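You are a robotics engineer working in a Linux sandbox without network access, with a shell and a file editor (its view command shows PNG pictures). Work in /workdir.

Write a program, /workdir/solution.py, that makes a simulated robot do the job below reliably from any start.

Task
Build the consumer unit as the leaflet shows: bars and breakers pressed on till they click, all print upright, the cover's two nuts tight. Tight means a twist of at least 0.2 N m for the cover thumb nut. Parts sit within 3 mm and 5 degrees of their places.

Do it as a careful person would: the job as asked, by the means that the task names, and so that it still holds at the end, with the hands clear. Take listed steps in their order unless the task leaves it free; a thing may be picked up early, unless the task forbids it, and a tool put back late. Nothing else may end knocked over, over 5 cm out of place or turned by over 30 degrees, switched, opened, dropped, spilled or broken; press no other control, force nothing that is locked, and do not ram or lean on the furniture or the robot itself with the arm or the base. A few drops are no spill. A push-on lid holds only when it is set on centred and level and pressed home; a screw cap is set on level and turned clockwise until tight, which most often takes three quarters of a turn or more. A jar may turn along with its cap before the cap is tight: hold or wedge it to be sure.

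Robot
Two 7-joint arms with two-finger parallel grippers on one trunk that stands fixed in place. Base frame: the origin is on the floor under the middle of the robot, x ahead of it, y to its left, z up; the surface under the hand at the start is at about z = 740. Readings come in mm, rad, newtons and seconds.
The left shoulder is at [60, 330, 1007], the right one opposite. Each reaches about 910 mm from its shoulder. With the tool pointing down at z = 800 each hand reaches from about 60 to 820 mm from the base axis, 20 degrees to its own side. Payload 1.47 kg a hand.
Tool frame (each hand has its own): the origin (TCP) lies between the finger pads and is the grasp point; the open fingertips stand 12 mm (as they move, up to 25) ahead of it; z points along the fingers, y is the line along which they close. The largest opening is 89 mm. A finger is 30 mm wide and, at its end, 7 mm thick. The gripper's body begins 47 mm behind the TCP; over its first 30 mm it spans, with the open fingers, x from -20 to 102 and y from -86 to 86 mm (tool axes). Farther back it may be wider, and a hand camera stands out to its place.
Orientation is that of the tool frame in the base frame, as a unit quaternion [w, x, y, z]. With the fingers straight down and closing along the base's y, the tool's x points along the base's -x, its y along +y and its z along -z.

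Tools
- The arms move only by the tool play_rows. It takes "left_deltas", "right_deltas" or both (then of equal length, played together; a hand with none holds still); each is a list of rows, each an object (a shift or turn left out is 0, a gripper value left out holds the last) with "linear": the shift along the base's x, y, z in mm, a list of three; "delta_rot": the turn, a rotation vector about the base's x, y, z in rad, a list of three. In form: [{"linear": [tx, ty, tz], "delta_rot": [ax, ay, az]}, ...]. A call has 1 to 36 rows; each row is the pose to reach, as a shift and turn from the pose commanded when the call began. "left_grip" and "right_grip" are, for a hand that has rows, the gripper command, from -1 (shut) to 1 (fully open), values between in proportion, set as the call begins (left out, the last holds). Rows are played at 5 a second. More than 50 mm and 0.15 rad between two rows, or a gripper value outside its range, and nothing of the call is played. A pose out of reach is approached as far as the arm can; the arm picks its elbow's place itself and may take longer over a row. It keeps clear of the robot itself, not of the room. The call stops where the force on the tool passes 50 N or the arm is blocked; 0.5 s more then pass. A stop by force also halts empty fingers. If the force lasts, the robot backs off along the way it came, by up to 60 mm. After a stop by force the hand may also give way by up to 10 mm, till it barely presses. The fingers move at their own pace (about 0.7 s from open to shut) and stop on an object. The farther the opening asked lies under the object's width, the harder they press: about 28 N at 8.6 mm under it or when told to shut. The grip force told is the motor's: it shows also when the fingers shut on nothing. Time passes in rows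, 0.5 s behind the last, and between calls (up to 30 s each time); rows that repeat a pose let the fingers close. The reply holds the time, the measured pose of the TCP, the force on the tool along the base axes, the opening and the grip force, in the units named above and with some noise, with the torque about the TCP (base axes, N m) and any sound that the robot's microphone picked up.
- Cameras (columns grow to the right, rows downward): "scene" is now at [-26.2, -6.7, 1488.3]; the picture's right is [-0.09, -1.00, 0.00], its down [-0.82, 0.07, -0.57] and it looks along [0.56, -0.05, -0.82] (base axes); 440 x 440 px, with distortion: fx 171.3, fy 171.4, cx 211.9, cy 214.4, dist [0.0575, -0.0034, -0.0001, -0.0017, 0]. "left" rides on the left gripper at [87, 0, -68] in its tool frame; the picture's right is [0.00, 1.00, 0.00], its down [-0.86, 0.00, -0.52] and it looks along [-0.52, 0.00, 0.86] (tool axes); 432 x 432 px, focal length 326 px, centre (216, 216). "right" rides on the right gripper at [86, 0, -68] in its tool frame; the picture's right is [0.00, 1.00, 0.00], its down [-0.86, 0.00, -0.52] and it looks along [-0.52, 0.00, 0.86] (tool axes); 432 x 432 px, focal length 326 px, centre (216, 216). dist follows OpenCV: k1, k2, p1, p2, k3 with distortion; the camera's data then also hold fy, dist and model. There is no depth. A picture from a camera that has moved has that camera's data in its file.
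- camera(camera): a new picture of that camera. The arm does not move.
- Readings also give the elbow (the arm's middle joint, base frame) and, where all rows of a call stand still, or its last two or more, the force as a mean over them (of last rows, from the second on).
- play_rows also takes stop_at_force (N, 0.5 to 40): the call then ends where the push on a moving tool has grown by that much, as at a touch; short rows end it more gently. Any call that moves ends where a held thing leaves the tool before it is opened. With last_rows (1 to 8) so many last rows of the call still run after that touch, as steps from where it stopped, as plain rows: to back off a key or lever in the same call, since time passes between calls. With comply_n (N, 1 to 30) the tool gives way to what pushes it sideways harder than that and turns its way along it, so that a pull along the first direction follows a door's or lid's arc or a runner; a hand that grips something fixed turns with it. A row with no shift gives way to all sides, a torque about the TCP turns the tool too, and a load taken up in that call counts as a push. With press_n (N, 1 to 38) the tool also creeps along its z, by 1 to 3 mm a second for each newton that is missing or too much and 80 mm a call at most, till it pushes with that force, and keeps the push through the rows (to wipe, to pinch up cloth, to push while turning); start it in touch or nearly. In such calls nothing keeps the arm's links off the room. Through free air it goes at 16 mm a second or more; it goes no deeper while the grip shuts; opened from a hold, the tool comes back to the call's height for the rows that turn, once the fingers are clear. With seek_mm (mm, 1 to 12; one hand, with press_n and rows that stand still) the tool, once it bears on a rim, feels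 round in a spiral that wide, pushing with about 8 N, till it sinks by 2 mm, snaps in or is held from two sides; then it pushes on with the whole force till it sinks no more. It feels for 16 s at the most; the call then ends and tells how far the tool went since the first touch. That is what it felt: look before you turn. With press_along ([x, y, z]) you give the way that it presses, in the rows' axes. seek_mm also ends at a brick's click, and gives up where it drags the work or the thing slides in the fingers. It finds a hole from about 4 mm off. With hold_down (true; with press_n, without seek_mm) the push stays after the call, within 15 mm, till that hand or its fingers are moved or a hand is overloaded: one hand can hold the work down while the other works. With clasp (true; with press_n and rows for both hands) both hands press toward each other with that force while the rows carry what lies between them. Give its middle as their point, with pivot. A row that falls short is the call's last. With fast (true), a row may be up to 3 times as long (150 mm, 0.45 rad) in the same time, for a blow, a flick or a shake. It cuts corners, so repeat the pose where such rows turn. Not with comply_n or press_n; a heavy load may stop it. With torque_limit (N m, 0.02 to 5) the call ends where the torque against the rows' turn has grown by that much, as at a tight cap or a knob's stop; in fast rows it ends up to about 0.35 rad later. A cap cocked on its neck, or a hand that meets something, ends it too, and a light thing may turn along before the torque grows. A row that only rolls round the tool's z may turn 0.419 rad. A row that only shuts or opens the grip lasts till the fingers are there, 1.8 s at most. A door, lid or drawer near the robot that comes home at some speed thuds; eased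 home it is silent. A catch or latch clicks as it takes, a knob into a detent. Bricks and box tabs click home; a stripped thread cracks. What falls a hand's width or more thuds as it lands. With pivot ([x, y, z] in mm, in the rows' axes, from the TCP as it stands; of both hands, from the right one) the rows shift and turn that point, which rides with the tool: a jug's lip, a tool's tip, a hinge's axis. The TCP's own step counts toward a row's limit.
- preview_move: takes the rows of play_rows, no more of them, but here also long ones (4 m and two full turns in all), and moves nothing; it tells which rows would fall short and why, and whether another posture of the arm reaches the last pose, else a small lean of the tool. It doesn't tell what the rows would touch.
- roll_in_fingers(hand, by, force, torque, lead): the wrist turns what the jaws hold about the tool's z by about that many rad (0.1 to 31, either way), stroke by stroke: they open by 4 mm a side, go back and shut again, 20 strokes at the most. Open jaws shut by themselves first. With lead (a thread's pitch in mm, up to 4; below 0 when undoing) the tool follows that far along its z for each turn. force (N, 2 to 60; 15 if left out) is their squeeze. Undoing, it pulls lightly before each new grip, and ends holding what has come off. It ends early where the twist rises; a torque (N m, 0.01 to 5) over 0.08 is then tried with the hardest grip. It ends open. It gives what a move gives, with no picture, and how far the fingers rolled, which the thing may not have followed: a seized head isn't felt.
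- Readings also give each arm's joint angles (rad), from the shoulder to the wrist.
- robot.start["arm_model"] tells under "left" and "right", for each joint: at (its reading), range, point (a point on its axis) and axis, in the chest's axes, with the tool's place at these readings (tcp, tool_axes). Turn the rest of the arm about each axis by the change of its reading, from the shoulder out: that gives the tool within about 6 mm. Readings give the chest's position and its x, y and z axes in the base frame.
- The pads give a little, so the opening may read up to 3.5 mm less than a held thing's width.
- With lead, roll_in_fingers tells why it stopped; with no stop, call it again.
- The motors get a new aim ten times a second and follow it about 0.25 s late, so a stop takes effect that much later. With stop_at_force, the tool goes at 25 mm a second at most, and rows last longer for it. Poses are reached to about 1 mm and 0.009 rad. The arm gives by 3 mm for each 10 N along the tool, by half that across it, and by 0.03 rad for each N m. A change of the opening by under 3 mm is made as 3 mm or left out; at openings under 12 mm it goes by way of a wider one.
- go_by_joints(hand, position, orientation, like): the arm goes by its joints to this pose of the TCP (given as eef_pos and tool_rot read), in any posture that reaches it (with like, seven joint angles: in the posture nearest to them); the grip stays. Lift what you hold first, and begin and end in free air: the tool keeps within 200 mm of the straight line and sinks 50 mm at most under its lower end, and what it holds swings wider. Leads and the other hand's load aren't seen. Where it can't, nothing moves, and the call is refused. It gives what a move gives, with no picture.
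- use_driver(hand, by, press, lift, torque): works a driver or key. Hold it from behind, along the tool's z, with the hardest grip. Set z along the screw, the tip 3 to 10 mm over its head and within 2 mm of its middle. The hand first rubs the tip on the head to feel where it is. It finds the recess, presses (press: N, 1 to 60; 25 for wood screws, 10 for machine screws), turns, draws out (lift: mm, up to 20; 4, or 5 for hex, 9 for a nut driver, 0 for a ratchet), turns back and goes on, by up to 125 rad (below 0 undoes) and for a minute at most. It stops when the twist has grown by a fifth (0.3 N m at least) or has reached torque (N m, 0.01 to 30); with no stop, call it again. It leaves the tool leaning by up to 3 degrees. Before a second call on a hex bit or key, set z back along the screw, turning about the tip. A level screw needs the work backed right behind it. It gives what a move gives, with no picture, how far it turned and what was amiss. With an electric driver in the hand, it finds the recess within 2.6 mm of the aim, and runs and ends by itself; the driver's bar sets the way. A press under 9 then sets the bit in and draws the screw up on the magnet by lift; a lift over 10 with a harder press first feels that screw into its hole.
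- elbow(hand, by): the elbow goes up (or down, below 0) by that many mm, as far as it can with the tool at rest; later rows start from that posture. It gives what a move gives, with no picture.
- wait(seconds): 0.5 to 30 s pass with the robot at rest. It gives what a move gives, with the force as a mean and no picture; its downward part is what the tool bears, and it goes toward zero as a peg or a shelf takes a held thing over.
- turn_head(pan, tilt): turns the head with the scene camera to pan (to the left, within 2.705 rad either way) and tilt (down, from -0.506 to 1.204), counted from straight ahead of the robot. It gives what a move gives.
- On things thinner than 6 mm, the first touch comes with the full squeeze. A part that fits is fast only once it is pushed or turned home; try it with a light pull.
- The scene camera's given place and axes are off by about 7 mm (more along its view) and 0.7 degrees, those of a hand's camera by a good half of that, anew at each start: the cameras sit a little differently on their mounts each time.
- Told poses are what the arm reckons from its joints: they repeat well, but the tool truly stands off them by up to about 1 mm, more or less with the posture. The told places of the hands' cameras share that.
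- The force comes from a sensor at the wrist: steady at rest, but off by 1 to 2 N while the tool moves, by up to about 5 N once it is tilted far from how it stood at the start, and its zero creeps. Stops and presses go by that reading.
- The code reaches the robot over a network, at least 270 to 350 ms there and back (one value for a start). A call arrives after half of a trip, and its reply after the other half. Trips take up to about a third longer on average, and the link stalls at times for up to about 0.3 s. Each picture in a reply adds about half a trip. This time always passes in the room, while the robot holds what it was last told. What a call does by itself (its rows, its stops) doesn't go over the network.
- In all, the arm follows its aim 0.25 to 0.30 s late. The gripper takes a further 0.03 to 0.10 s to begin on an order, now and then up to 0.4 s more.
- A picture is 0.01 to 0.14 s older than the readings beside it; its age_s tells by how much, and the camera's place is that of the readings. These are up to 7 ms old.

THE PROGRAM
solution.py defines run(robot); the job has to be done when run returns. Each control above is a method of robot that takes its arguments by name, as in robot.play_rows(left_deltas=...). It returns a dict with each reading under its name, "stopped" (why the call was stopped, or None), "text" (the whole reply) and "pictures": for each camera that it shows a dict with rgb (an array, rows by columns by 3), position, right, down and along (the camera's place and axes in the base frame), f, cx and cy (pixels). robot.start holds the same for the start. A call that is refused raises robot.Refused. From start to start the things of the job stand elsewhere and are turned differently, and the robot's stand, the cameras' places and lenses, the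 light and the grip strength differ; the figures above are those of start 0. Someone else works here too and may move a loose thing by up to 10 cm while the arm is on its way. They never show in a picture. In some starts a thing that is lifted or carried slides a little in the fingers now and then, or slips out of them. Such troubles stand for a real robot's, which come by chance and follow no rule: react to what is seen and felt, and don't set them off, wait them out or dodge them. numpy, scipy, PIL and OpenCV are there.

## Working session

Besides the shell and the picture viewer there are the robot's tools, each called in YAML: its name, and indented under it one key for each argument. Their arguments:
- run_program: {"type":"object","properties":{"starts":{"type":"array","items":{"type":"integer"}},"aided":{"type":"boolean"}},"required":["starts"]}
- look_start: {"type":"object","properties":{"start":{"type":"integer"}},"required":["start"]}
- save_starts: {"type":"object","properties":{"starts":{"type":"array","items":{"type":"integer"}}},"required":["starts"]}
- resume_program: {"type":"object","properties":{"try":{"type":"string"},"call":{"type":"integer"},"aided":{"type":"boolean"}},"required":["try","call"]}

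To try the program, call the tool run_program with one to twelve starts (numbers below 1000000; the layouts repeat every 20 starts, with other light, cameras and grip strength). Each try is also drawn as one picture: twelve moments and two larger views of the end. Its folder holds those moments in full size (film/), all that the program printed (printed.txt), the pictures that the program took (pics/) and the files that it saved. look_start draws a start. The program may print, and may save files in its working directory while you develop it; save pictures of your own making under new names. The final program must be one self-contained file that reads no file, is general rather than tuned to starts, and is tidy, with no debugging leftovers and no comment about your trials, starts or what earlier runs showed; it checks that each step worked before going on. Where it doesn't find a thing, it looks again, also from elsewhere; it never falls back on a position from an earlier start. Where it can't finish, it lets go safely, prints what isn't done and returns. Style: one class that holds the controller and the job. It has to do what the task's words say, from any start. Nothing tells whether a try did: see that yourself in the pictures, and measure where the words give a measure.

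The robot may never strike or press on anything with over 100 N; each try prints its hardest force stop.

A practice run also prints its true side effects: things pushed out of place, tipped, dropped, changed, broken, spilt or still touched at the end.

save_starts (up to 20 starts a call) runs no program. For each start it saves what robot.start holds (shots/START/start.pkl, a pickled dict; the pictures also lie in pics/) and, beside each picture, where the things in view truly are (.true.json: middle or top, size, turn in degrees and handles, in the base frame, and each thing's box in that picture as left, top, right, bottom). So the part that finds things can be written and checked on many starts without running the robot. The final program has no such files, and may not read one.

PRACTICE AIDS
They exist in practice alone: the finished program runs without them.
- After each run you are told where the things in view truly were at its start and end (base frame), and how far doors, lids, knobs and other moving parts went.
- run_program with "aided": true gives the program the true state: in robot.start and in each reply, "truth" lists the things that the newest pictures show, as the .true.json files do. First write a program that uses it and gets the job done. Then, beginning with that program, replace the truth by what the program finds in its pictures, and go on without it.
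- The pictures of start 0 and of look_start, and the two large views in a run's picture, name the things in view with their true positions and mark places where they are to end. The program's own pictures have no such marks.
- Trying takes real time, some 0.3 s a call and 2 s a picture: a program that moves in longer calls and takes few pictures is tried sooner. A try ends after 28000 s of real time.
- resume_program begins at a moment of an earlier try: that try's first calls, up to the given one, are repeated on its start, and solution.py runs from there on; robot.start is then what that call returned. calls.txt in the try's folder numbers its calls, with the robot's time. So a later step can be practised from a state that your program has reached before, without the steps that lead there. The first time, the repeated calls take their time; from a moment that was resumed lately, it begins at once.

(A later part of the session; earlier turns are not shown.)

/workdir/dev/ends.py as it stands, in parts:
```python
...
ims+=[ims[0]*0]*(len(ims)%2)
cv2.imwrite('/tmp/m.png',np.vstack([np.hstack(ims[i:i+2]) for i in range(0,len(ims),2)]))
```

```bash
cd /workdir && cat src/p5_search.py
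```

```text
    # ------------------------------------------------------------ finding things

    @staticmethod
    def view(eye, target, heading):
        """The tool pose at which the camera looks at a target with the picture's top toward a heading."""
        along = unit(target - eye)
        right = unit(np.cross(along, heading))
        return frame(np.stack(np.broadcast_arrays(right, np.cross(along, right), along), -1), eye) @ inverse(CAMERA)

    def survey(self):
        """Pictures of the whole table from above, each time from other viewpoints."""
        shots, (dx, dy, lean) = [], next(self.surveys)
        for hand, inner, outer in (("left", 100, 400), ("right", -200, -500)):
            if hand not in self.held:
                self.open_to(hand, FULL_OPENING)
            for x, y in ((400, inner), (700, inner), (700, outer), (400, outer)):
                eye = np.array([x + dx, y + dy, self.table + 420])
                with contextlib.suppress(RuntimeError, self.robot.Refused):
                    self.go_to(hand, self.view(eye, eye + (lean, 0, -1), X))
                    shots.append(self.shoot(hand))
        return shots

    def look_at(self, hand, target, distance, count, leans=(0.25, 0.55)):
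        """Pictures of a place from viewpoints that differ as much as the arm allows."""
        compass = turn(Z, np.arange(8) * np.pi / 4)
        eyes = target + distance * (compass[:, None] @ turn(Y, leans) @ Z).reshape(-1, 1, 3)
        tools = self.view(eyes, target, compass @ X).reshape(-1, 4, 4)
        cost, postures = self.reach(hand, tools)
        cost[clearance(tools[:, None] @ self.hand_boxes(hand), self.obstacles(), 30) < 25] = np.inf
        shots = []
        while len(shots) < count and np.isfinite(cost).any():
            best = (cost + 0.05 * ((postures - self.joints(hand)) ** 2).sum(1)).argmin()
            with contextlib.suppress(RuntimeError, self.robot.Refused):
                self.travel(hand, postures[best], tools[best])
                shots.append(self.shoot(hand))
                cost += (tools[:, :3, :3] * tools[best, :3, :3]).sum(1) @ (2, 2, 10)
            cost[best] = np.inf
        return shots

    def calibrate(self, shots):
        """Finds where the cameras sit, and the table's height, from views of the base and the open fingers."""
        def equations(shot, points, ways, reach, of_base):
            camera = self.camera(shot)
            rates, offsets, weights = self.edge_equations(shot, points, ways, reach)
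            rows = np.zeros((len(rates), 3, 6))
            rows[:, 0] = of_base * self.motion_rows(rates, points, np.eye(3), pose[:3, 3])
            rows[:, 1 + HANDS.index(shot.hand)] = -self.motion_rows(rates, points, camera[:3, :3], camera[:3, 3])
            return rows.reshape(-1, 18), offsets, weights * (1 if of_base else 20)

        shape, drift, blends = self.shapes["base"], np.zeros(18), []
        for hand in HANDS:
            own = [shot for shot in shots if shot.hand == hand]
            blends.append(SimpleNamespace(hand=hand, tool=np.eye(4), lens=own[0].lens, level=1.0,
                                          rgb=sum(shot.rgb / np.float32(shot.level) for shot in own) / len(own)))
        prior = np.array((30, 30, 1, 1e-5, 1e-5, 0.5) + 2 * (3, 3, 5, 0.01, 0.01, 0.01)) ** -2.0
        for turn_number, reach in enumerate((10, 10, 8, 6, 4, 9, 5, 3, 2, 2)):
            pose, solids = self.poses["base"], self.solids()
            points, ways = place(pose, shape.edges), rotate(pose[:3, :3], shape.edge_ways)
            found = [equations(shot, points[seen], ways[seen], reach, True)
                     for shot in shots if (seen := self.in_sight(shot, points, solids)).any()]
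            if turn_number >= 5:
                found += [equations(blend, *finger_outline(self.width(blend.hand)), reach, False) for blend in blends]
            step = self.solve(*map(np.concatenate, zip(*found)), reach, prior, drift)
            drift += step
            self.poses["base"] = self.nudged(pose, step[:6], np.eye(3), pose[:3, 3])
            for hand, own in zip(HANDS, step[6:].reshape(2, 6)):
                self.mount[hand] = self.mount[hand] @ self.nudged(np.eye(4), own, np.eye(3), np.zeros(3))
        self.table = self.poses["base"][2, 3]

    def balance(self, shots):
        """Takes each camera's colour cast from the whitest things that it shows."""
        for hand in {shot.hand for shot in shots}:
            colours = np.concatenate([shot.rgb[::4, ::4].reshape(-1, 3) for shot in shots if shot.hand == hand]) + 1
            colours = colours[(colours.max(1) < 250) & (colours.min(1) > 80)]
            pale = colours[colours[:, 2] / colours[:, 0] > np.percentile(colours[:, 2] / colours[:, 0], 85)]
            self.gains[hand] = np.median(pale.mean(1, keepdims=True) / pale, 0)

    def sighting(self, names, pose, shots, slack, reaches):
        """A guessed pose after fitting, with a score for each of some things of one shape."""
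        shape, others = self.shape(names[0]), self.solids()
        pose = self.fit(shape, pose, shots, others, slack, reaches=reaches)
        share, edges, match = self.judge(shape, pose, shots, others, {KINDS[name].paint for name in names})
        scores = {name: min(1, 2 * share) * edges * match[KINDS[name].paint] for name in names}
        return SimpleNamespace(pose=pose, boxes=pose @ shape.boxes, scores=scores)

    def sightings(self, names, shots, views, area):
        """The poses in which things of one shape seem to rest on the table."""
        shape, paints = self.shape(names[0]), {KINDS[name].paint for name in names}
        guesses = [pose for rest in shape.rests
                   for _, pose in self.propose(shape, rest, paints, views, area, 5 + len(names))]
        if shape.box_edges and shape.twins == 1:
            guesses += [pose @ spin(Z, np.pi) for pose in guesses if pose[2, 2] > 0.9]
        reaches = (8, 5, 3, 2) if shape.radius > 100 else (4, 3, 2)
        return [self.sighting(names, pose, shots, ON_TABLE, reaches) for pose in guesses]

    def note(self, name, pose):
        self.poses[name] = pose
        self.lost.pop(name, None)
        if self.on_table(name):
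            self.spots.append(place(pose, self.shape(name).centre)[:2])

    def detect(self, names, shots, area, least=FAIR_FIT):
        """Finds things that rest on the table, the large ones first, and notes their poses.

        A weak sighting of a small part only tells where to look for it more closely.
        """
        area = np.array(area, float)
        for keys in (["base"], ["leaflet"], ["cover"], ["busbar", "terminal", "double", "single", "nut"]):
            weights, found = [self.view_weights(shot, self.solids()) for shot in shots], []
            views = functools.cache(functools.partial(self.overhead, shots, weights, area))
            for key in keys:
                wanted = [name for name in names if KINDS[name].shape == key]
                if wanted:
                    found += self.sightings(wanted, shots, views, area)
            taken, distinct = self.solids(), []
            for seen in sorted(found, key=lambda seen: -max(seen.scores.values())):
                if (max(seen.scores.values()) > (GOOD_FIT if among(seen.pose, self.ruled_out) else min(least, POOR_FIT))
                        and clearance(seen.boxes, taken) > -2.5):
                    taken = np.concatenate([taken, seen.boxes])
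                    distinct.append(seen)
            scores = np.array([[seen.scores.get(name, 0) for seen in distinct] for name in names])
            for i, j in zip(*linear_sum_assignment(scores, maximize=True)):
                small = self.shape(names[i]).radius < 100
                if scores[i, j] > (GOOD_FIT if small else least):
                    self.note(names[i], distinct[j].pose)
                elif scores[i, j] > POOR_FIT and small and self.lost[names[i]] is None:
                    self.lost[names[i]] = distinct[j].pose[:3, 3]

    def detect_tumbled(self, name, shots, area):
        """Finds a part that has come to rest anyhow, also on or in other things."""
        shape, area, solids = self.shape(name), np.array(area, float), self.solids()
        support = np.concatenate([solids, [box(0, 1500, -1200, 1200, 0, self.table)]])

        @functools.cache
        def views(height, cell):
            return self.overhead(shots, [self.view_weights(shot, solids, height) for shot in shots], area, height, cell)

        def gap(pose):
            return abs(clearance(pose @ shape.boxes, support))

        rests, reaches = (ASKEW, (16, 12, 8)) if name == "cover" else (ANYHOW, (8,))
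        guesses, found = [], []
        for rest in rests:
            proposed = self.propose(shape, rest, [KINDS[name].paint], views, area, 6, (0, 12, 24, 42, 60, 72))
            guesses += leading([(score, pose) for score, pose in proposed if gap(pose) < 8], shape.centre, 15, 0.5, 5)
        if name in MODULES:
            on_rail = [self.poses["base"] @ frame(turn(Y, tilt), KINDS[name].seat * (0, 1, 1) + (x, 0, 10 * abs(tilt)))
                       for x in range(-72, 73, 6) for tilt in (-0.4, 0, 0.4)]
            guesses += [pose for pose in on_rail if gap(pose) < 8]
        for _ in range(3):
            for guess in guesses:
                seen = self.sighting([name], guess, shots, TUMBLED, reaches + CLOSING_IN)
                doubt = 0.1 * max(gap(seen.pose) - 3, 0) + 0.15 * among(seen.pose, self.mistaken)
                found.append((seen.scores[name] - doubt, seen.pose))
            guesses = [self.nudged(pose, self.random.normal(0, [4] * 3 + [8 / shape.radius] * 3), np.eye(3),
                                   place(pose, shape.centre)) for pose in 6 * leading(found, shape.centre, 8, 0.5, 6)]
        score, pose = max(found, key=lambda pair: pair[0], default=(0, None))
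        if score > 0.4:
            flat = self.sighting([name], self.laid_flat(shape, pose), shots, ON_TABLE, CLOSING_IN)
            self.note(name, flat.pose if flat.scores[name] > score - 0.1 and gap(flat.pose) < 1 else pose)

    def explore(self):
        """Finds the base and the leaflet, calibrates the cameras on the base and finds the parts."""
        self.poses, self.table, self.mount = {}, TABLE, dict.fromkeys(HANDS, CAMERA)
        shots = self.survey()
        self.balance(shots)
        self.detect(["base", "leaflet"], shots, WORKSPACE, ROUGH_FIT)
        if "base" not in self.poses:
            raise RuntimeError("the base is not found")
        close = [shot for hand in HANDS[::-1] for shot in self.look_at(hand, place(self.poses["base"], 20 * Z), 270, 4)]
        self.calibrate(shots + close)
        for hand in HANDS:
            views = [shot for shot in close if shot.hand == hand]
            if self.judge(self.shapes["base"], self.poses["base"], views, NO_BOXES, [])[1] < GOOD_FIT and views:
                raise RuntimeError("the views of the base do not agree")
        self.calibrated = True
        self.poses.pop("leaflet", None)
        self.lost = {name: None for name in KINDS if name != "base"}
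        self.detect(list(self.lost), shots, WORKSPACE)

    def free_hand(self, target):
        """Opens the empty hand that is better placed to look at a point."""
        hand = min((hand for hand in HANDS if hand not in self.held),
                   key=lambda hand: abs(length(self.arms[hand].points[0] - target) - 450))
        self.open_to(hand, FULL_OPENING)
        return hand

    def look_for(self, name, point):
        """Looks for a thing round about a point: in its place, on the table, or lying anyhow."""
        target = np.array([point[0], point[1], self.table])
        shots = self.look_at(self.free_hand(target), target, 340, 3, leans=(0.1, 0.35))
        if not shots:
            return
        if name == self.next_part() and "base" in self.poses:
            seats = [seat for seat in self.seats(name)[:2] if self.stands(name, seat, shots)]
            if seats:
                self.placed[name] = seats[0]
                del self.lost[name]
        self.review(shots, list(self.poses))
        for other in list(self.lost):
            if self.lost[other] is not None and length(self.lost[other][:2] - target[:2]) < 150 or other == name:
                self.detect([other], shots, (target[:2] - 250, target[:2] + 250), GOOD_FIT)
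        if name in self.lost and name in PARTS and "base" in self.poses:
            self.detect_tumbled(name, shots, (target[:2] - 190, target[:2] + 190))

    def follow_leads(self):
        """Looks closely wherever a lost thing was, or seems to be."""
        for _ in range(8):
            name, point = next((lead for lead in self.lost.items() if lead[1] is not None), (None, None))
            if name:
                self.look_for(name, point)
            if name in self.lost:
                self.lost[name] = None
                self.ruled_out.append(point)

    def search(self):
        """Looks for the lost things where they were, then all over the table, then in and on the base and the cover."""
        name = self.next_part()
        self.follow_leads()
        for _ in range(2):
            if self.lost:
                shots = self.survey()
                self.review(shots, list(self.poses))
                self.detect(list(self.lost), shots, WORKSPACE)
                self.follow_leads()
        for holder in ("base", "cover"):
            if name in self.lost and holder in self.poses:
                self.look_for(name, self.poses[holder][:3, 3])
        if name in self.lost:
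            self.detect_tumbled(name, shots, WORKSPACE)
        missing, self.lost = [other for other in ("base", name) if other in self.lost], {}
        if missing:
            raise RuntimeError(f"the {missing[0]} is not found")

    def others(self, name):
        """The boxes of all things but one, at rest or in a hand."""
        return np.concatenate([self.solids(name)] + [self.tool(hand) @ held.pose @ self.shape(held.name).boxes
                                                     for hand, held in self.held.items() if held.name != name])

    def measure(self, name, guesses, shots, slack):
        """Fits a thing to pictures from several guesses.

        Gives the best pose, its score and the share of the thing that is in view.
        """
        shape, paint, others = self.shape(name), KINDS[name].paint, self.others(name)

        def fitted(guess, slack=slack):
            pose = self.fit(shape, guess, shots, others, slack, reaches=CLOSING_IN)
            share, edges, match = self.judge(shape, pose, shots, others, [paint], "hole")   # it may show the stud
            return pose, edges * (1 if name == "base" else np.sqrt(match[paint])), share

        best = max(map(fitted, guesses), key=lambda fit: fit[1])
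        echoes = [fitted(best[0] @ echo, NEAR_TABLE) for echo in shape.echoes]
        return max([best] + [fit for fit in echoes if fit[1] > max(best[1] + 0.07, GOOD_FIT)], key=lambda fit: fit[1])

    def faces_away(self, name, pose, shots):
        """Whether pictures show a module's toggle and label the other way round than at a pose."""
        if name not in MODULES:
            return False
        shape, solids, votes = self.shape(name), self.others(name), []
        painted = shape.materials == "paint"
        paints = np.array([b for material, b in shape.parts if material == "paint"])
        for shot, (sign, own) in itertools.product(shots, ((1, pose), (-1, pose @ HALF_TURN))):
            eye, points = self.camera(shot)[:3, 3], place(own, shape.faces[painted])
            sight = unit(points - eye)
            telling = ((dot(sight, rotate(own[:3, :3], shape.normals[painted])) < -0.25)
                       & ~hidden(points + 20 * sight, eye, own @ HALF_TURN @ paints, skin=-0.8)
                       & self.in_sight(shot, points, np.concatenate([own @ shape.boxes, solids])))
            if telling.any():
                colours = self.balanced(shot, self.sample(shot, self.project(shot, points[telling])[0]))
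                votes += list(sign * (2 * self.likeness(colours, KINDS[name].paint) - 1))
        return sum(votes) < -0.25 * (len(votes) + 8)

    def on_table(self, name):
        pose = self.poses[name]
        return abs(pose[2, :3]).max() > 0.9999 and lowest(pose @ self.shape(name).boxes) < self.table + 1.5

    def slack(self, name):
        return NEAR_TABLE if self.on_table(name) else IN_SEAT

    def review(self, shots, names, wanted=None):
        """Refits the things that pictures show well, and a wanted one anyway; what is gone counts as lost."""
        for name in names:
            old, shape = self.poses[name], self.shape(name)
            guess = shift((self.table - lowest(old @ shape.boxes)) * Z) @ old if self.on_table(name) else old
            pose, score, share = self.measure(name, [guess], shots, self.slack(name))
            if name in NUTS and self.on_table(name) and old[2, 2] * pose[2, 2] > 0.5:
                pose[:3, :3] = old[:3, :3]   # it is round, so its turn means nothing
            if name != wanted and (name == "leaflet" or share < (0.6 if shape.radius < 100 else 0.3)):
                continue
            if score < (GOOD_FIT if name == wanted and name in PARTS else FAIR_FIT):
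                self.lost[name] = self.poses.pop(name)[:3, 3]
                self.mistaken += [self.lost[name]] * (name == wanted)
            elif share > 0.3 or apart(pose, old)[0] > 3:
                self.poses[name] = pose @ HALF_TURN if self.faces_away(name, pose, shots) else pose

    def recheck(self, shot, wanted):
        """Refits a thing and its neighbours to a close picture, and raises if one of them is gone."""
        centre = self.poses[wanted][:3, 3]
        self.review([shot], [name for name, pose in self.poses.items()
                             if length(pose[:3, 3] - centre) < self.shape(name).radius + 90], wanted)
        if self.lost:
            raise RuntimeError(f"the {next(iter(self.lost))} is no longer where it was")

    def near_seat(self, name, seat, shots):
        """The pose in which pictures show a part at or near its place, and its score."""
        guesses = [self.poses["base"] @ seat @ shift(rise * Z) @ spin(Y, tilt)
                   for rise, tilt in ((0, 0), (3, 0), (6, 0), (5, -0.3))]
        pose, score, share = self.measure(name, guesses, shots, IN_SEAT)
        return pose, score * (share > 0.25)

    def stands(self, name, seat, shots, fast=False):
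        """Whether pictures show a part upright in its place, and all the way down if it is to be fast there."""
        pose, score = self.near_seat(name, seat, shots)
        off = place(pose - self.poses["base"] @ seat, self.shape(name).centre)
        height, tilt = (2.2, 0.08) if fast else (11, 0.16) if name in BARS + MODULES else (5, 0.2)
        return (score > GOOD_FIT and length(off[:2]) < 4.5 and off[2] < height and pose[2, 2] > np.cos(tilt)
                and not self.faces_away(name, pose, shots))

    def look_over(self):
        """Checks where the things on the table are, and that the modules are still fast."""
        self.review(self.survey(), list(self.poses))
        modules = [name for name in self.done if name in MODULES]
        if "base" in self.poses and modules and "cover" not in self.done:
            shots = self.look_at(self.free_hand(self.poses["base"][:3, 3]), place(self.poses["base"], 40 * Z), 230, 3)
            self.review(shots, ["base"])
            for name in modules * bool(shots and "base" in self.poses):
                self.count_as_done(name, False)
                if self.stands(name, self.seats(name)[0], shots, fast=True):
                    self.count_as_done(name)
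                else:
                    self.clicked.discard(name)
                    self.lost[name] = place(self.poses["base"], KINDS[name].seat)
        self.unsure = False

    def traced(self, shape, pose, shot):
        """A shape with only the edges that a picture shows well, moved to just where it shows them."""
        points, ways = place(pose, shape.edges), rotate(pose[:3, :3], shape.edge_ways)
        rates, offsets, weights = self.edge_equations(shot, points, ways, 2)
        keep = (weights > 0.6) & self.in_sight(shot, points, pose @ shape.boxes)
        if keep.sum() < 12:
            return shape
        points = points + rates * (offsets / np.maximum(dot(rates, rates), 1e-6))[:, None]
        points += 1.5 * unit(self.camera(shot)[:3, 3] - points)
        return SimpleNamespace(**{**vars(shape), "edges": place(inverse(pose), points[keep]),
                                  "edge_ways": shape.edge_ways[keep]})

    def slid_poses(self, hand):
        """Poses that the part in a hand may have slid to, turning between the pads."""
        held = self.held[hand]
        contact = place(held.pose, held.grasp.contacts[0])
        return np.array([self.tool(hand) @ shift((x, 0, z)) @ spin(Y, angle, contact) @ held.pose
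                         for angle in (0, 0.12, -0.12, 0.25, -0.25) for x in (0, 4, -4, 8, -8) for z in (0, 4, -4, 8)])

    def track(self, hand):
        """Looks whether the part has slid in the fingers, and notes how it lies now; gives the picture."""
        shot = self.shoot(hand)
        held = self.held[hand]
        steady, others = shot.tool @ held.pose, self.others(held.name)

        def merit(pose):
            moved = length(place(pose, held.shape.edges) - place(steady, held.shape.edges)).max()
            return self.judge(held.shape, pose, [shot], others, [])[1] - min(0.06 * np.sqrt(moved), 0.2)

        best = steady
        if merit(steady) < 0.85:
            best = max([steady] + [self.fit(held.shape, guess, [shot], others, IN_HAND, shot.tool[:3, :3], CLOSING_IN)
                                   for guess in self.slid_poses(hand)], key=merit)
        if merit(best) < FAIR_FIT or not self.grips(hand, held.grasp):
            held.doubts += 1
            raise RuntimeError("it cannot be made out in the fingers")
        held.pose = inverse(shot.tool) @ best
        self.check_facing(held, best, shot)
        return shot

    def check_facing(self, held, pose, shot):
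        if self.faces_away(held.name, pose, [shot]):
            self.mistook(held, HALF_TURN)

    @staticmethod
    def mistook(held, half_turn):
        """Notes that a held part is half a turn from how it seemed to be, and raises."""
        held.pose = held.pose @ half_turn
        held.grasp.tools, held.grasp.contacts = half_turn @ held.grasp.tools, place(half_turn, held.grasp.contacts)
        held.shape = SimpleNamespace(**{**vars(held.shape), "edges": place(half_turn, held.shape.edges),
                                        "edge_ways": rotate(half_turn[:3, :3], held.shape.edge_ways)})
        raise RuntimeError("it is the other way round")
```

```bash
cd /workdir && cat src/p7_job.py
```

```text
    # ------------------------------------------------------------ handling the parts

    def close_on(self, hand, name, grasp, pose, first_shot, slack):
        """Glides from the stand-off to a grasp, feeling its way, and grips; notes how the part is held."""
        tool, opening, shape = pose @ grasp.tools[0], self.width(hand), self.shape(name)
        self.glide(hand, tool @ shift(-0.9 * STAND_OFF * Z))
        self.glide(hand, tool, stop_at_force=7, step=5)
        gripped = apart(self.tool(hand), tool)[0] < 3
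        if gripped:
            self.settle(hand, tool, within=1.0)
            self.open_to(hand, 0)
            gripped = self.grips(hand, grasp)
        if not gripped:
            self.open_to(hand, opening)
            self.nudge(hand, -STAND_OFF * tool[:3, 2])
            raise RuntimeError("the fingers did not get hold of it")
        shot = self.shoot(hand)
        pose = self.fit(shape, pose, [first_shot, shot], self.others(name), slack, reaches=(6, 4, 3, 2, 2))
        off = inverse(shot.tool) @ pose @ grasp.tools[0]
        pose = frame(turn(Y, turn_vector(off[:3, :3])[1]), off[:3, 3] * (1, 0, 1)) @ inverse(grasp.tools[0])
        self.held[hand] = SimpleNamespace(name=name, pose=pose, grasp=grasp, doubts=0,
                                          shape=self.traced(shape, shot.tool @ pose, shot))

    def let_go(self, hand, gap=2.5):
        """Opens the fingers a little; gives the part's name and pose."""
        held = self.held.pop(hand)
        pose = self.tool(hand) @ held.pose
        self.open_to(hand, held.grasp.widths[0] + 2 * gap)
        return held.name, pose

    def pick(self, name):
        """Grips a part and lifts it; one that cannot be gripped where it lies is drawn aside instead."""
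        plan = self.plan_pick(name)
        if not plan or len(self.missed) % 3 == 2:
            self.missed += self.missed[-1:]
            return self.drag(name)
        hand, grasp = plan
        planned, gaps = self.poses[name] @ grasp.tools, (8, 5, 2.5)
        rooms = np.array([self.finger_room(planned, grasp.widths, gap, self.solids(name), 3)[0] for gap in gaps])
        self.open_to(hand, grasp.widths[0] + 2 * gaps[np.argmax(rooms >= rooms[-1] - 0.1)])
        self.missed.append(grasp.tools[0])
        self.go_to(hand, self.stood_off(planned[0]), planned[0])
        del self.missed[-1]
        shot = self.shoot(hand)
        self.recheck(shot, name)
        distance, angle = apart(self.poses[name] @ grasp.tools[0], planned[0])
        if distance > 12 or angle > 0.2 or not np.isfinite(self.hold_costs(name, grasp, self.poses[name])[0]):
            raise RuntimeError("it has to be taken in another way")
        slack, pose = self.slack(name), self.poses.pop(name)
        self.lost[name] = pose[:3, 3]
        self.missed.append(grasp.tools[0])
        self.close_on(hand, name, grasp, pose, shot, slack)
        gripped = self.tool(hand)
        if self.nudge(hand, CARRY_HEIGHT * Z, step=5, stop_at_force=9):
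            self.command("wait", seconds=1)
            if self.grips(hand, grasp):
                self.clicked.add(name)   # if it is then seen in its place, it was fast there already
            self.glide(hand, gripped, step=5, stop_at_force=9)
            self.let_go(hand)
            raise RuntimeError("it does not come up with the hand")
        del self.lost[name], self.missed[-1]
        self.track(hand)

    def drag(self, name):
        hand, tool, way = self.plan_drag(name)
        self.drawn_to.append(place(self.poses[name], self.shape(name).centre) + way)
        self.open_to(hand, 50)
        self.go_to(hand, self.stood_off(tool), tool)
        self.recheck(self.shoot(hand), name)
        self.lost[name] = self.poses.pop(name)[:3, 3]
        self.open_to(hand, 0)
        self.glide(hand, shift(-5 * Z) @ tool, stop_at_force=3, step=4)
        self.push(hand, 13, way, stop_at_force=24)
        self.nudge(hand, CARRY_HEIGHT * Z, step=15)

    def hand_over(self, giver, grasp, pose):
        taker, held = OTHER[giver], self.held[giver]
        self.open_to(taker, grasp.widths[0] + 12)
        self.go_to(giver, pose @ inverse(held.pose))
        self.track(giver)
        tool = self.tool(giver) @ held.pose @ grasp.tools[0]
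        self.go_to(taker, self.stood_off(tool), tool, make_way=False)
        shot = self.shoot(taker)
        seen, score, _ = self.measure(held.name, self.slid_poses(giver)[:20], [shot], IN_THE_AIR)
        if score < POOR_FIT:
            raise RuntimeError("it cannot be made out in the fingers")
        self.check_facing(held, seen, shot)
        giver_boxes = self.tool(giver) @ gripper_boxes(self.width(giver))
        if self.finger_room(seen @ grasp.tools, grasp.widths, 6, giver_boxes)[0] < 0:
            raise RuntimeError("it has slid into the way")
        self.close_on(taker, held.name, grasp, seen, shot, IN_THE_AIR)
        self.let_go(giver, gap=5)
        self.nudge(giver, -STAND_OFF * self.tool(giver)[:3, 2])
        self.track(taker)

    def put_down(self, hand):
        """Lays the held part on bare table."""
        tool = self.plan_put_down(hand) @ inverse(self.held[hand].pose)
        self.go_to(hand, shift(CARRY_HEIGHT * Z) @ tool, tool)
        self.lower(hand)

    def lower(self, hand):
        """Lowers the held part till it touches and leaves it there, to be found anew."""
        start = self.tool(hand)
        self.nudge(hand, (self.table - 10 - lowest(start @ self.hand_boxes(hand))) * Z, stop_at_force=3, step=4)
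        name, pose = self.let_go(hand, gap=4)
        self.lost[name] = pose[:3, 3]
        self.glide(hand, start)

    def pass_on(self, hand):
        """Takes a held part to its place, or to the other hand, or back to the table."""
        name, grasp = self.held[hand].name, self.held_grasp(hand)
        costs, meeting = self.seat_costs(hand, name, grasp)[:, 0], [np.inf]
        if name in BARS + MODULES and costs.min() > HAND_OVER_COST + 3:
            meeting = self.plan_hand_over(hand, name, grasp, np.zeros(1))
        if self.held[hand].doubts > 2:
            self.put_down(hand)
        elif meeting[0] + 1 < costs.min():
            self.hand_over(hand, *meeting[2:])
        elif np.isfinite(costs.min()):
            self.seat(hand, self.seats(name)[costs.argmin()])
        else:
            self.put_down(hand)

    # ------------------------------------------------------------ building

    def seat(self, hand, seat):
        """Lowers the held part to its place, steered by pictures of it and the base, and leaves it there."""
        held = self.held[hand]
        name, shape = held.name, self.shape(held.name)
        entry, aside = shape.entry * Z, -3 * X * (name in MODULES)

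        def goal(offset=0 * Z):
            return self.poses["base"] @ shift(offset) @ seat @ inverse(held.pose)

        def look():
            self.recheck(self.track(hand), "base")
            if not np.isfinite(self.hold_costs(name, self.held_grasp(hand), self.poses["base"] @ seat, True)[0]):
                raise RuntimeError("it has slid too far in the fingers")

        def height():
            return self.tool(hand)[2, 3] - goal()[2, 3]

        self.go_to(hand, self.over_seat(name, goal(aside)), goal())
        look()
        self.settle(hand, self.over_seat(name, goal(aside)), held.pose[:3, 3], within=1.2)
        if self.glide(hand, goal(aside + entry), stop_at_force=7, step=5):
            raise RuntimeError("it met something on its way down")
        look()
        self.settle(hand, goal(entry), held.pose[:3, 3])
        self.clicked.discard(name)
        self.glide(hand, goal(-2 * Z), stop_at_force=4, step=3)
        newtons, low_enough = (10, 6.5) if name in BARS + MODULES else (4, 2.5)
        self.push(hand, newtons, comply_n=1.5)
        for reach in (1.2, 1.8, 2.6):
            if height() > low_enough:
                self.wiggle(hand, 4, reach, 1 / max(shape.radius, 80), self.tool(hand)[:3, :3] @ held.pose[:3, 3])
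                self.push(hand, newtons, comply_n=1.5)
        off = self.tool(hand)[:3, 3] - goal()[:3, 3]
        self.push(hand, 1, comply_n=1.5)
        if name in NUTS and off[2] < -3.5:   # upside down, it slides over the thread
            self.mistook(held, UPSIDE_DOWN)
        if off[2] > low_enough or length(off[:2]) > 3.2:
            raise RuntimeError("it does not go down to its place")
        if KINDS[name].shape == "double" and name not in self.clicked:
            self.lean(hand)
        self.let_go(hand)
        self.placed[name] = seat
        self.glide(hand, self.over_seat(name, self.tool(hand)), step=15)

    def lean(self, hand):
        """Leans a wide module on what stands beside it, since it would not keep its balance on the clip."""
        along, across = self.poses["base"][:3, :2].T
        foot = self.tool(hand)[:3, :3] @ self.held[hand].pose[:3, 3]
        self.push(hand, 1, 1.2 * along, swing=0.02 * across, comply_n=4, pivot=foot.tolist())

    def push(self, hand, newtons, way=(0, 0, 0), **options):
        """Presses straight down with a force while the tool shifts sideways."""
        return self.nudge(hand, way, step=0.7, hold=5, press_n=newtons, press_along=[0, 0, -1], **options)

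    def wiggle(self, hand, newtons, reach, twist=0.0, pivot=(0, 0, 0)):
        """Moves the tool to and fro while it presses down, so that a part goes in where it fits."""
        waves = reach * np.sin(np.outer(np.arange(1, 37) * np.pi / 18, (3, 4, 5)))
        rows = [{"linear": [x, y, 0], "delta_rot": [0, 0, twist * arc]} for x, y, arc in waves.tolist()]
        return self.command("play_rows", **{hand + "_deltas": rows}, press_n=newtons, press_along=[0, 0, -1],
                            pivot=[float(v) for v in pivot])

    def press_till_click(self, hand, name, tool):
        """Presses harder and harder, and steers against the arm's give so that the part stays upright."""
        at_rest, drift, steered = self.force(hand), np.zeros(3), np.zeros(3)
        self.glide(hand, shift(-2 * Z) @ tool, stop_at_force=4, step=3)
        for newtons in (6, 10, 14, 18, 22, 26, 30, 34, 38):
            miss = (tool[:3, 3] - self.tool(hand)[:3, 3] + GIVE * (self.force(hand) - at_rest)) * (1, 1, 0)
            drift += 0.4 * miss * (newtons > 6)
            steered += miss + drift
            stopped = self.push(hand, newtons, miss + drift)
            if stopped or name in self.clicked:
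                break
        for reach in (1.2, 2.2):
            if not stopped and name not in self.clicked:
                stopped = self.wiggle(hand, newtons, reach)
        if not stopped and name not in self.clicked:
            stopped = self.nudge(hand, 0.15 * steered - 4 * Z, step=0.5, hold=2)
        for share in (2 / 3, 1 / 3, 0.05):
            if not stopped:
                stopped = self.push(hand, max(share * newtons, 1), -steered / 3)

    def inspect(self, hand, name):
        """Raises unless a part is seen to stand in its place."""
        shot = self.shoot(hand)
        self.recheck(shot, "base")
        if not self.stands(name, self.placed[name], [shot], fast=name in self.clicked and name in BARS + MODULES):
            self.clicked.discard(name)
            pose, score = self.near_seat(name, self.placed.pop(name), [shot])
            if score > CLEAR_FIT:
                self.poses[name] = pose
            else:
                self.lost[name] = pose[:3, 3]
            raise RuntimeError("it does not stand in its place")

    def hover(self, choices, rise, name):
        """Takes a hand over the handiest of some series of tool poses at a part, given in the base's frame."""
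        plans = []
        for hand, (index, tools) in itertools.product(HANDS, enumerate(self.poses["base"] @ choices)):
            cost, postures = self.reach(hand, tools, shift(rise * Z) @ tools)
            room = clearance(tools[:, None] @ gripper_boxes(NUT_WIDTH + 6), self.obstacles("base", name)).min()
            lean = 1 + tools[0, 2, 2]
            plans.append((cost.mean() + 2 * np.ptp(postures[:, 6]) + 80 * lean + 100 * (room < 3), hand, index))
        _, hand, index = min(plans)
        tool = self.poses["base"] @ choices[index, 0]
        self.go_to(hand, shift(rise * Z) @ tool, tool)
        return hand, index

    def press_home(self, name):
        """Presses on a part with the shut fingers, beside its toggle, till it clicks."""
        top = KINDS[name].seat + ((0, 3, 62) if name in MODULES else (0, 0, 27))
        upright = frame(turn(Z, [0, np.pi]) @ turn(X, np.pi), top + finger_tip(0) * Z)
        leans = [spin(axis, lean, top) for axis in [X] + [Y] * (name in BARS) for lean in (-0.25, -0.12, 0.12, 0.25)]
        presses = np.concatenate([upright] + [lean @ upright for lean in leans])
        rise = max(CARRY_HEIGHT - top[2], 45)
        hand, index = self.hover(presses[:, None], rise, name)
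        self.open_to(hand, 50)
        self.inspect(hand, name)
        if name not in self.clicked:
            tool = self.poses["base"] @ presses[index]
            self.open_to(hand, 0)
            self.settle(hand, shift(20 * Z) @ tool, within=0.8)
            self.press_till_click(hand, name, tool)
            self.nudge(hand, rise * Z, step=15)
            self.open_to(hand, 50)
            self.inspect(hand, name)
        if name not in self.clicked:
            self.poses[name] = self.poses["base"] @ self.placed.pop(name)
            raise RuntimeError("it does not click")

    def fasten(self, name):
        """Makes a part fast that stands in its place."""
        if name in NUTS:
            self.tighten(name)
        elif name == "cover":
            self.inspect(min(HANDS, key=lambda hand: apart(self.tool(hand), self.poses["base"])[0]), name)
        else:
            self.press_home(name)
        del self.placed[name]
        self.count_as_done(name)
        self.missed, self.drawn_to, self.unsure = [], [], name == MODULES[-1]

    def count_as_done(self, name, done=True):
        """Adds a part to the base's model, or takes it out again."""
        self.done = [part for part in PARTS if (done if part == name else part in self.done)]
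        self.shapes["base"] = base_shape([
            (KINDS[part].paint if material == "paint" else material, shift(KINDS[part].seat) @ b)
            for part in self.done if part not in NUTS for material, b in self.shape(part).parts])

    def tighten(self, name):
        """Turns a nut down its stud in short strokes, with the fingers set off to clear the modules."""
        stud = KINDS[name].seat * (1, 1, 0) + (RIM + 9.5 + finger_tip(NUT_WIDTH)) * Z
        holds = frame(turn(Z, [0, np.pi]) @ turn(X, np.pi), stud + 10 * np.sign(stud[0]) * X)
        hand, index = self.hover(spin(Z, [0, STROKE / 2, -STROKE / 2], stud) @ holds[:, None], 50, name)
        self.open_to(hand, NUT_WIDTH + 5)
        self.inspect(hand, name)
        middle, axis = self.poses["base"] @ holds[index], place(inverse(holds[index]), stud)

        def stroke(angle, opening, way=(0, 0, 0), **options):
            """Sets the fingers, then turns about the stud to an angle from the middle."""
            now = self.tool(hand)[:3, :3]
            swing = (angle + angle_about(Z, now[:, 1], middle[:3, 1])) * Z
            return self.nudge(hand, way, swing, delay=3, pivot=(now @ axis).tolist(),
                              **self.grip(hand, opening), **options)

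        def twist():
            lever = self.tool(hand)[:3, :3] @ axis / 1000
            return self.state[hand + "_wrist_torque"][2] - np.cross(lever, self.force(hand))[2]

        def final_twist():
            """Turns on in small steps, and gives the most twist that the nut holds at rest."""
            slack, most = twist(), 0.0
            for angle in STROKE / 2 - 0.04 * np.arange(1, 20):
                stroke(angle, 0, hold=2)
                if self.width(hand) < NUT_WIDTH / 2:
                    return 0.0
                most = max(most, twist() - slack)
                if most > 1.2 * TIGHT:
                    break
            return most

        self.settle(hand, shift(50 * Z) @ middle, within=0.8)
        if self.glide(hand, middle, stop_at_force=7, step=5):
            raise RuntimeError("the fingers met something")
        snug, held, back = False, 0.0, np.zeros(3)
        for _ in range(45):
            stroke(STROKE / 2, NUT_WIDTH + 5, back, fast=True, roll=0.35)
            back = 0.3 * place(middle - self.tool(hand), axis)   # keeps the hand from wandering off the nut
            if snug:
                held, snug = final_twist(), False
            else:
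                snug = bool(stroke(-STROKE / 2, 0, -0.8 * Z, torque_limit=0.8 * TIGHT, roll=0.14))
                back += 0.8 * Z * (not snug)
            if held > TIGHT or self.width(hand) < NUT_WIDTH / 2:
                break
        stroke(0, NUT_WIDTH + 5)
        self.nudge(hand, 30 * Z, step=15)
        lift = finger_tip(0) - finger_tip(NUT_WIDTH) + 6.5
        top = self.feel(hand, self.poses["base"] @ shift(lift * Z) @ holds[index])
        if held <= TIGHT or top > self.table + RIM + 3 + NUT_HEIGHT + 1.5:
            raise RuntimeError("it does not turn down tight")
        print(f"The {name} is tight at {held:.2f} N m.")

    def feel(self, hand, tool):
        """The height at which the shut fingers touch something on their way down to a pose."""
        start = self.tool(hand)
        self.open_to(hand, 0)
        self.glide(hand, tool, stop_at_force=4, step=3)
        height = self.tool(hand)[2, 3] - finger_tip(0)
        self.glide(hand, shift(20 * Z) @ start, step=15)
        return height

    def back_off(self):
        """Lifts the hands clear of the things on the table."""
        for hand in HANDS:
            rise = self.table + CARRY_HEIGHT - lowest(self.tool(hand) @ self.hand_boxes(hand))
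            if rise > 10:
                self.nudge(hand, rise * Z, step=15)

    def next_part(self):
        return next((name for name in PARTS if name not in self.done), None)

    def advance(self):
        """Takes the next step of the job."""
        name = self.next_part()
        if not self.calibrated:
            return self.explore()
        for needed in ["base"] + [name] * (not self.held and name not in self.placed):
            if needed not in self.poses:
                self.lost.setdefault(needed, None)
        if self.lost:
            self.search()
        elif self.held:
            self.pass_on(next(iter(self.held)))
        elif self.unsure:
            self.look_over()
        elif name in self.placed:
            self.fasten(name)
        else:
            self.pick(name)

    def recover(self, troubles):
        """Gets clear after a step has failed; after several, everything is to be looked over."""
        if len(self.held) == 2:
            self.let_go(next(iter(self.held)), gap=5)
        for held in self.held.values():
            held.doubts += 1
        self.unsure = troubles % 3 == 0 or self.unsure and bool(self.held)
        self.back_off()

    def install(self):
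        """Works on the next part till it is fast; gives what went wrong if it cannot."""
        name, troubles = self.next_part(), []
        for _ in range(60):
            try:
                self.advance()
            except Exception as trouble:
                troubles.append(str(trouble))
                    self.recover(len(troubles))
            if name in self.done:
                return None
            if len(troubles) > 12 or sum("not found" in trouble for trouble in troubles) > 2:
                return troubles[-1]
        return "no attempt has brought it to its place"

    def withdraw(self):
        """Lays down whatever is still held and takes both hands away."""
        for step, hand in itertools.product((self.put_down, self.lower, self.park), HANDS):
            with contextlib.suppress(RuntimeError, self.robot.Refused):
                if hand in self.held or step == self.park:
                    step(hand)

    def build(self):
        trouble = None
        while self.next_part() and not trouble:
            trouble = self.install()
        self.withdraw()
        if trouble:
            left = ", ".join(name for name in PARTS if name not in self.done)
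            print(f"Stopped at the {self.next_part()}: {trouble}. Not done: {left}.")


def run(robot):
    Builder(robot).build()
```

```bash
cd /workdir && cat dev/tr.py | head -30; ls runs/036_start204/pics | grep png | sort -n | tail -110 | tr '\n' ' '; cat runs/036_start204/pics/999_left.json; sed -n 720,1000p runs/036_start204/calls.txt | awk '{printf "%s:%s ", $1, substr($4,1,4)}'
```

```text
"""tr.py run n... : truth of the parts relative to the true base at shots (n<0: the last)"""
from off import *
run=sys.argv[1]; run='/workdir/runs/'+run if '_' in run else rundir(int(run))
for n in map(int,sys.argv[2:]):
    n=recs(run)[n] if n<0 else n
    shot,st,truth=rec(run,n); base=[t for t in truth if 'unit base' in t['name']][0]
    B=frame(turn(Z,np.radians(base['yaw'])),base['centre'][:2]+[740])
    print(n,'base',base['centre'],base['yaw'],'; '.join('%s %s t%d'%(t['name'].split()[0] if 'unit' not in t['name'] else 'cover',np.round(place(inverse(B),t['centre']),1).tolist(),t['tilt']) for t in truth if t is not base and length(np.array(t['centre'])-base['centre'])<130))
682_right.png 685_right.png 689_right.png 694_right.png 698_right.png 702_left.png 707_left.png 710_left.png 714_left.png 719_right.png 724_right.png 729_right.png 734_right.png 737_right.png 751_right.png 767_right.png 771_left.png 776_left.png 782_left.png 785_left.png 789_left.png 794_left.png 799_left.png 803_left.png 807_left.png 811_left.png 816_left.png 819_left.png 822_left.png 826_left.png 829_left.png 832_left.png 835_left.png 839_right.png 843_right.png 846_right.png 849_right.png 853_right.png 858_right.png 862_right.png 866_left.png 871_left.png 874_left.png 877_left.png 882_left.png 887_left.png 890_left.png 893_left.png 897_left.png 902_left.png 905_left.png 908_left.png 912_left.png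 915_left.png 918_left.png 921_left.png 926_right.png 929_right.png 932_right.png 935_right.png 939_right.png 945_right.png 949_right.png 953_left.png 958_left.png 961_left.png 964_left.png 968_left.png 974_left.png 977_left.png 980_left.png 984_left.png 989_left.png 992_left.png 995_left.png 999_left.png 1002_left.png 1005_left.png 1008_left.png 1012_right.png 1015_right.png 1018_right.png 1022_right.png 1026_right.png 1031_right.png 1035_right.png 1039_left.png 1044_left.png 1047_left.png 1050_left.png 1054_left.png 1059_left.png 1062_left.png 1065_left.png 1070_left.png 1075_left.png 1078_left.png 1081_left.png 1085_left.png 1088_left.png 1091_left.png 1094_left.png 1098_right.png 1101_right.png 1104_right.png 1107_right.png 1111_right.png 1115_right.png 1119_right.png 1124_left.png {"position": [400.7, 99.3, 1158.5], "right": [0.0009, -1.0, -0.004], "down": [-1.0, -0.0009, 0.0038], "along": [-0.0038, 0.004, -1.0], "f": 325.8, "cx": 216.0, "cy": 216.0, "age_s": 0.084}720:wait 721:came 722:go_b 723:wait 724:came 725:go_b 726:go_b 727:wait 728:came 729:play 730:go_b 731:go_b 732:wait 733:came 734:play 735:play 736:go_b 737:wait 738:came 739:go_b 740:wait 741:came 742:go_b 743:go_b 744:wait 745:came 746:play 747:go_b 748:wait 749:came 750:play 751:play 752:go_b 753:wait 754:came 755:go_b 756:wait 757:came 758:go_b 759:wait 760:came 761:play 762:go_b 763:wait 764:came 765:go_b 766:wait 767:came 768:go_b 769:wait 770:came 771:go_b 772:wait 773:came 774:play 775:go_b 776:wait 777:came 778:go_b 779:wait 780:came 781:go_b 782:wait 783:came 784:go_b 785:wait 786:came 787:play 788:go_b 789:wait 790:came 791:go_b 792:go_b 793:go_b 794:wait 795:came 796:go_b 797:go_b 798:wait 799:came 800:play 801:go_b 802:wait 803:came 804:play 805:play 806:go_b 807:wait 808:came 809:go_b 810:wait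 811:came 812:go_b 813:wait 814:came 815:play 816:go_b 817:wait 818:came 819:play 820:play 821:go_b 822:wait 823:came 824:go_b 825:wait 826:came 827:go_b 828:wait 829:came 830:play 831:go_b 832:wait 833:came 834:play 835:play 836:go_b 837:wait 838:came 839:go_b 840:wait 841:came 842:go_b 843:wait 844:came 845:play 846:go_b 847:wait 848:came 849:go_b 850:wait 851:came 852:go_b 853:wait 854:came 855:go_b 856:wait 857:came 858:play 859:go_b 860:wait 861:came 862:go_b 863:wait 864:came 865:go_b 866:wait 867:came 868:go_b 869:wait 870:came 871:play 872:go_b 873:wait 874:came 875:go_b 876:go_b 877:go_b 878:go_b 879:wait 880:came 881:go_b 882:go_b 883:wait 884:came 885:play 886:go_b 887:wait 888:came 889:play 890:play 891:go_b 892:wait 893:came 894:go_b 895:wait 896:came 897:go_b 898:wait 899:came 900:play 901:go_b 902:wait 903:came 904:play 905:play 906:go_b 907:wait 908:came 909:go_b 910:wait 911:came 912:go_b 913:wait 914:came 915:play 916:go_b 917:wait 918:came 919:play 920:play 921:go_b 922:wait 923:came 924:go_b 925:wait 926:came 927:go_b 928:wait 929:came 930:play 931:go_b 932:wait 933:came 934:go_b 935:wait 936:came 937:go_b 938:wait 939:came 940:go_b 941:wait 942:came 943:play 944:go_b 945:wait 946:came 947:go_b 948:wait 949:came 950:go_b 951:wait 952:came 953:go_b 954:wait 955:came 956:play 957:go_b 958:wait 959:came 960:go_b 961:go_b 962:go_b 963:wait 964:came 965:go_b 966:go_b 967:wait 968:came 969:play 970:go_b 971:wait 972:came 973:play 974:play 975:go_b 976:wait 977:came 978:go_b 979:wait 980:came 981:go_b 982:wait 983:came 984:play 985:go_b 986:wait 987:came 988:play 989:play 990:go_b 991:wait 992:came 993:go_b 994:wait 995:came 996:go_b 997:wait 998:came 999:play 1000:go_b 
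```

```bash
cd /workdir && cat > dev/sheet.py <<'EOF'
"""sheet.py RUNDIR first last [size] : contact sheet of a run's own pictures -> /tmp/m.png"""
import sys,os,re,cv2,numpy as np
d='/workdir/runs/'+sys.argv[1]+'/pics'; a,b=int(sys.argv[2]),int(sys.argv[3]); s=int(sys.argv[4]) if len(sys.argv)>4 else 260
fs=sorted([f for f in os.listdir(d) if f.endswith('png') and a<=int(f.split('_')[0])<=b],key=lambda f:int(f.split('_')[0]))
ims=[]
for f in fs:
    im=cv2.resize(cv2.imread(d+'/'+f),(s,s),interpolation=cv2.INTER_AREA if s<432 else cv2.INTER_CUBIC); cv2.putText(im,f[:-4],(3,14),0,0.5,(0,0,255),1); ims.append(im)
n=1600//s
while len(ims)%n: ims.append(np.zeros_like(ims[0]))
cv2.imwrite('/tmp/m.png',np.vstack([np.hstack(ims[i:i+n]) for i in range(0,len(ims),n)]))
EOF
python dev/sheet.py 036_start204 771 893 260
```

```text
(no output)
```

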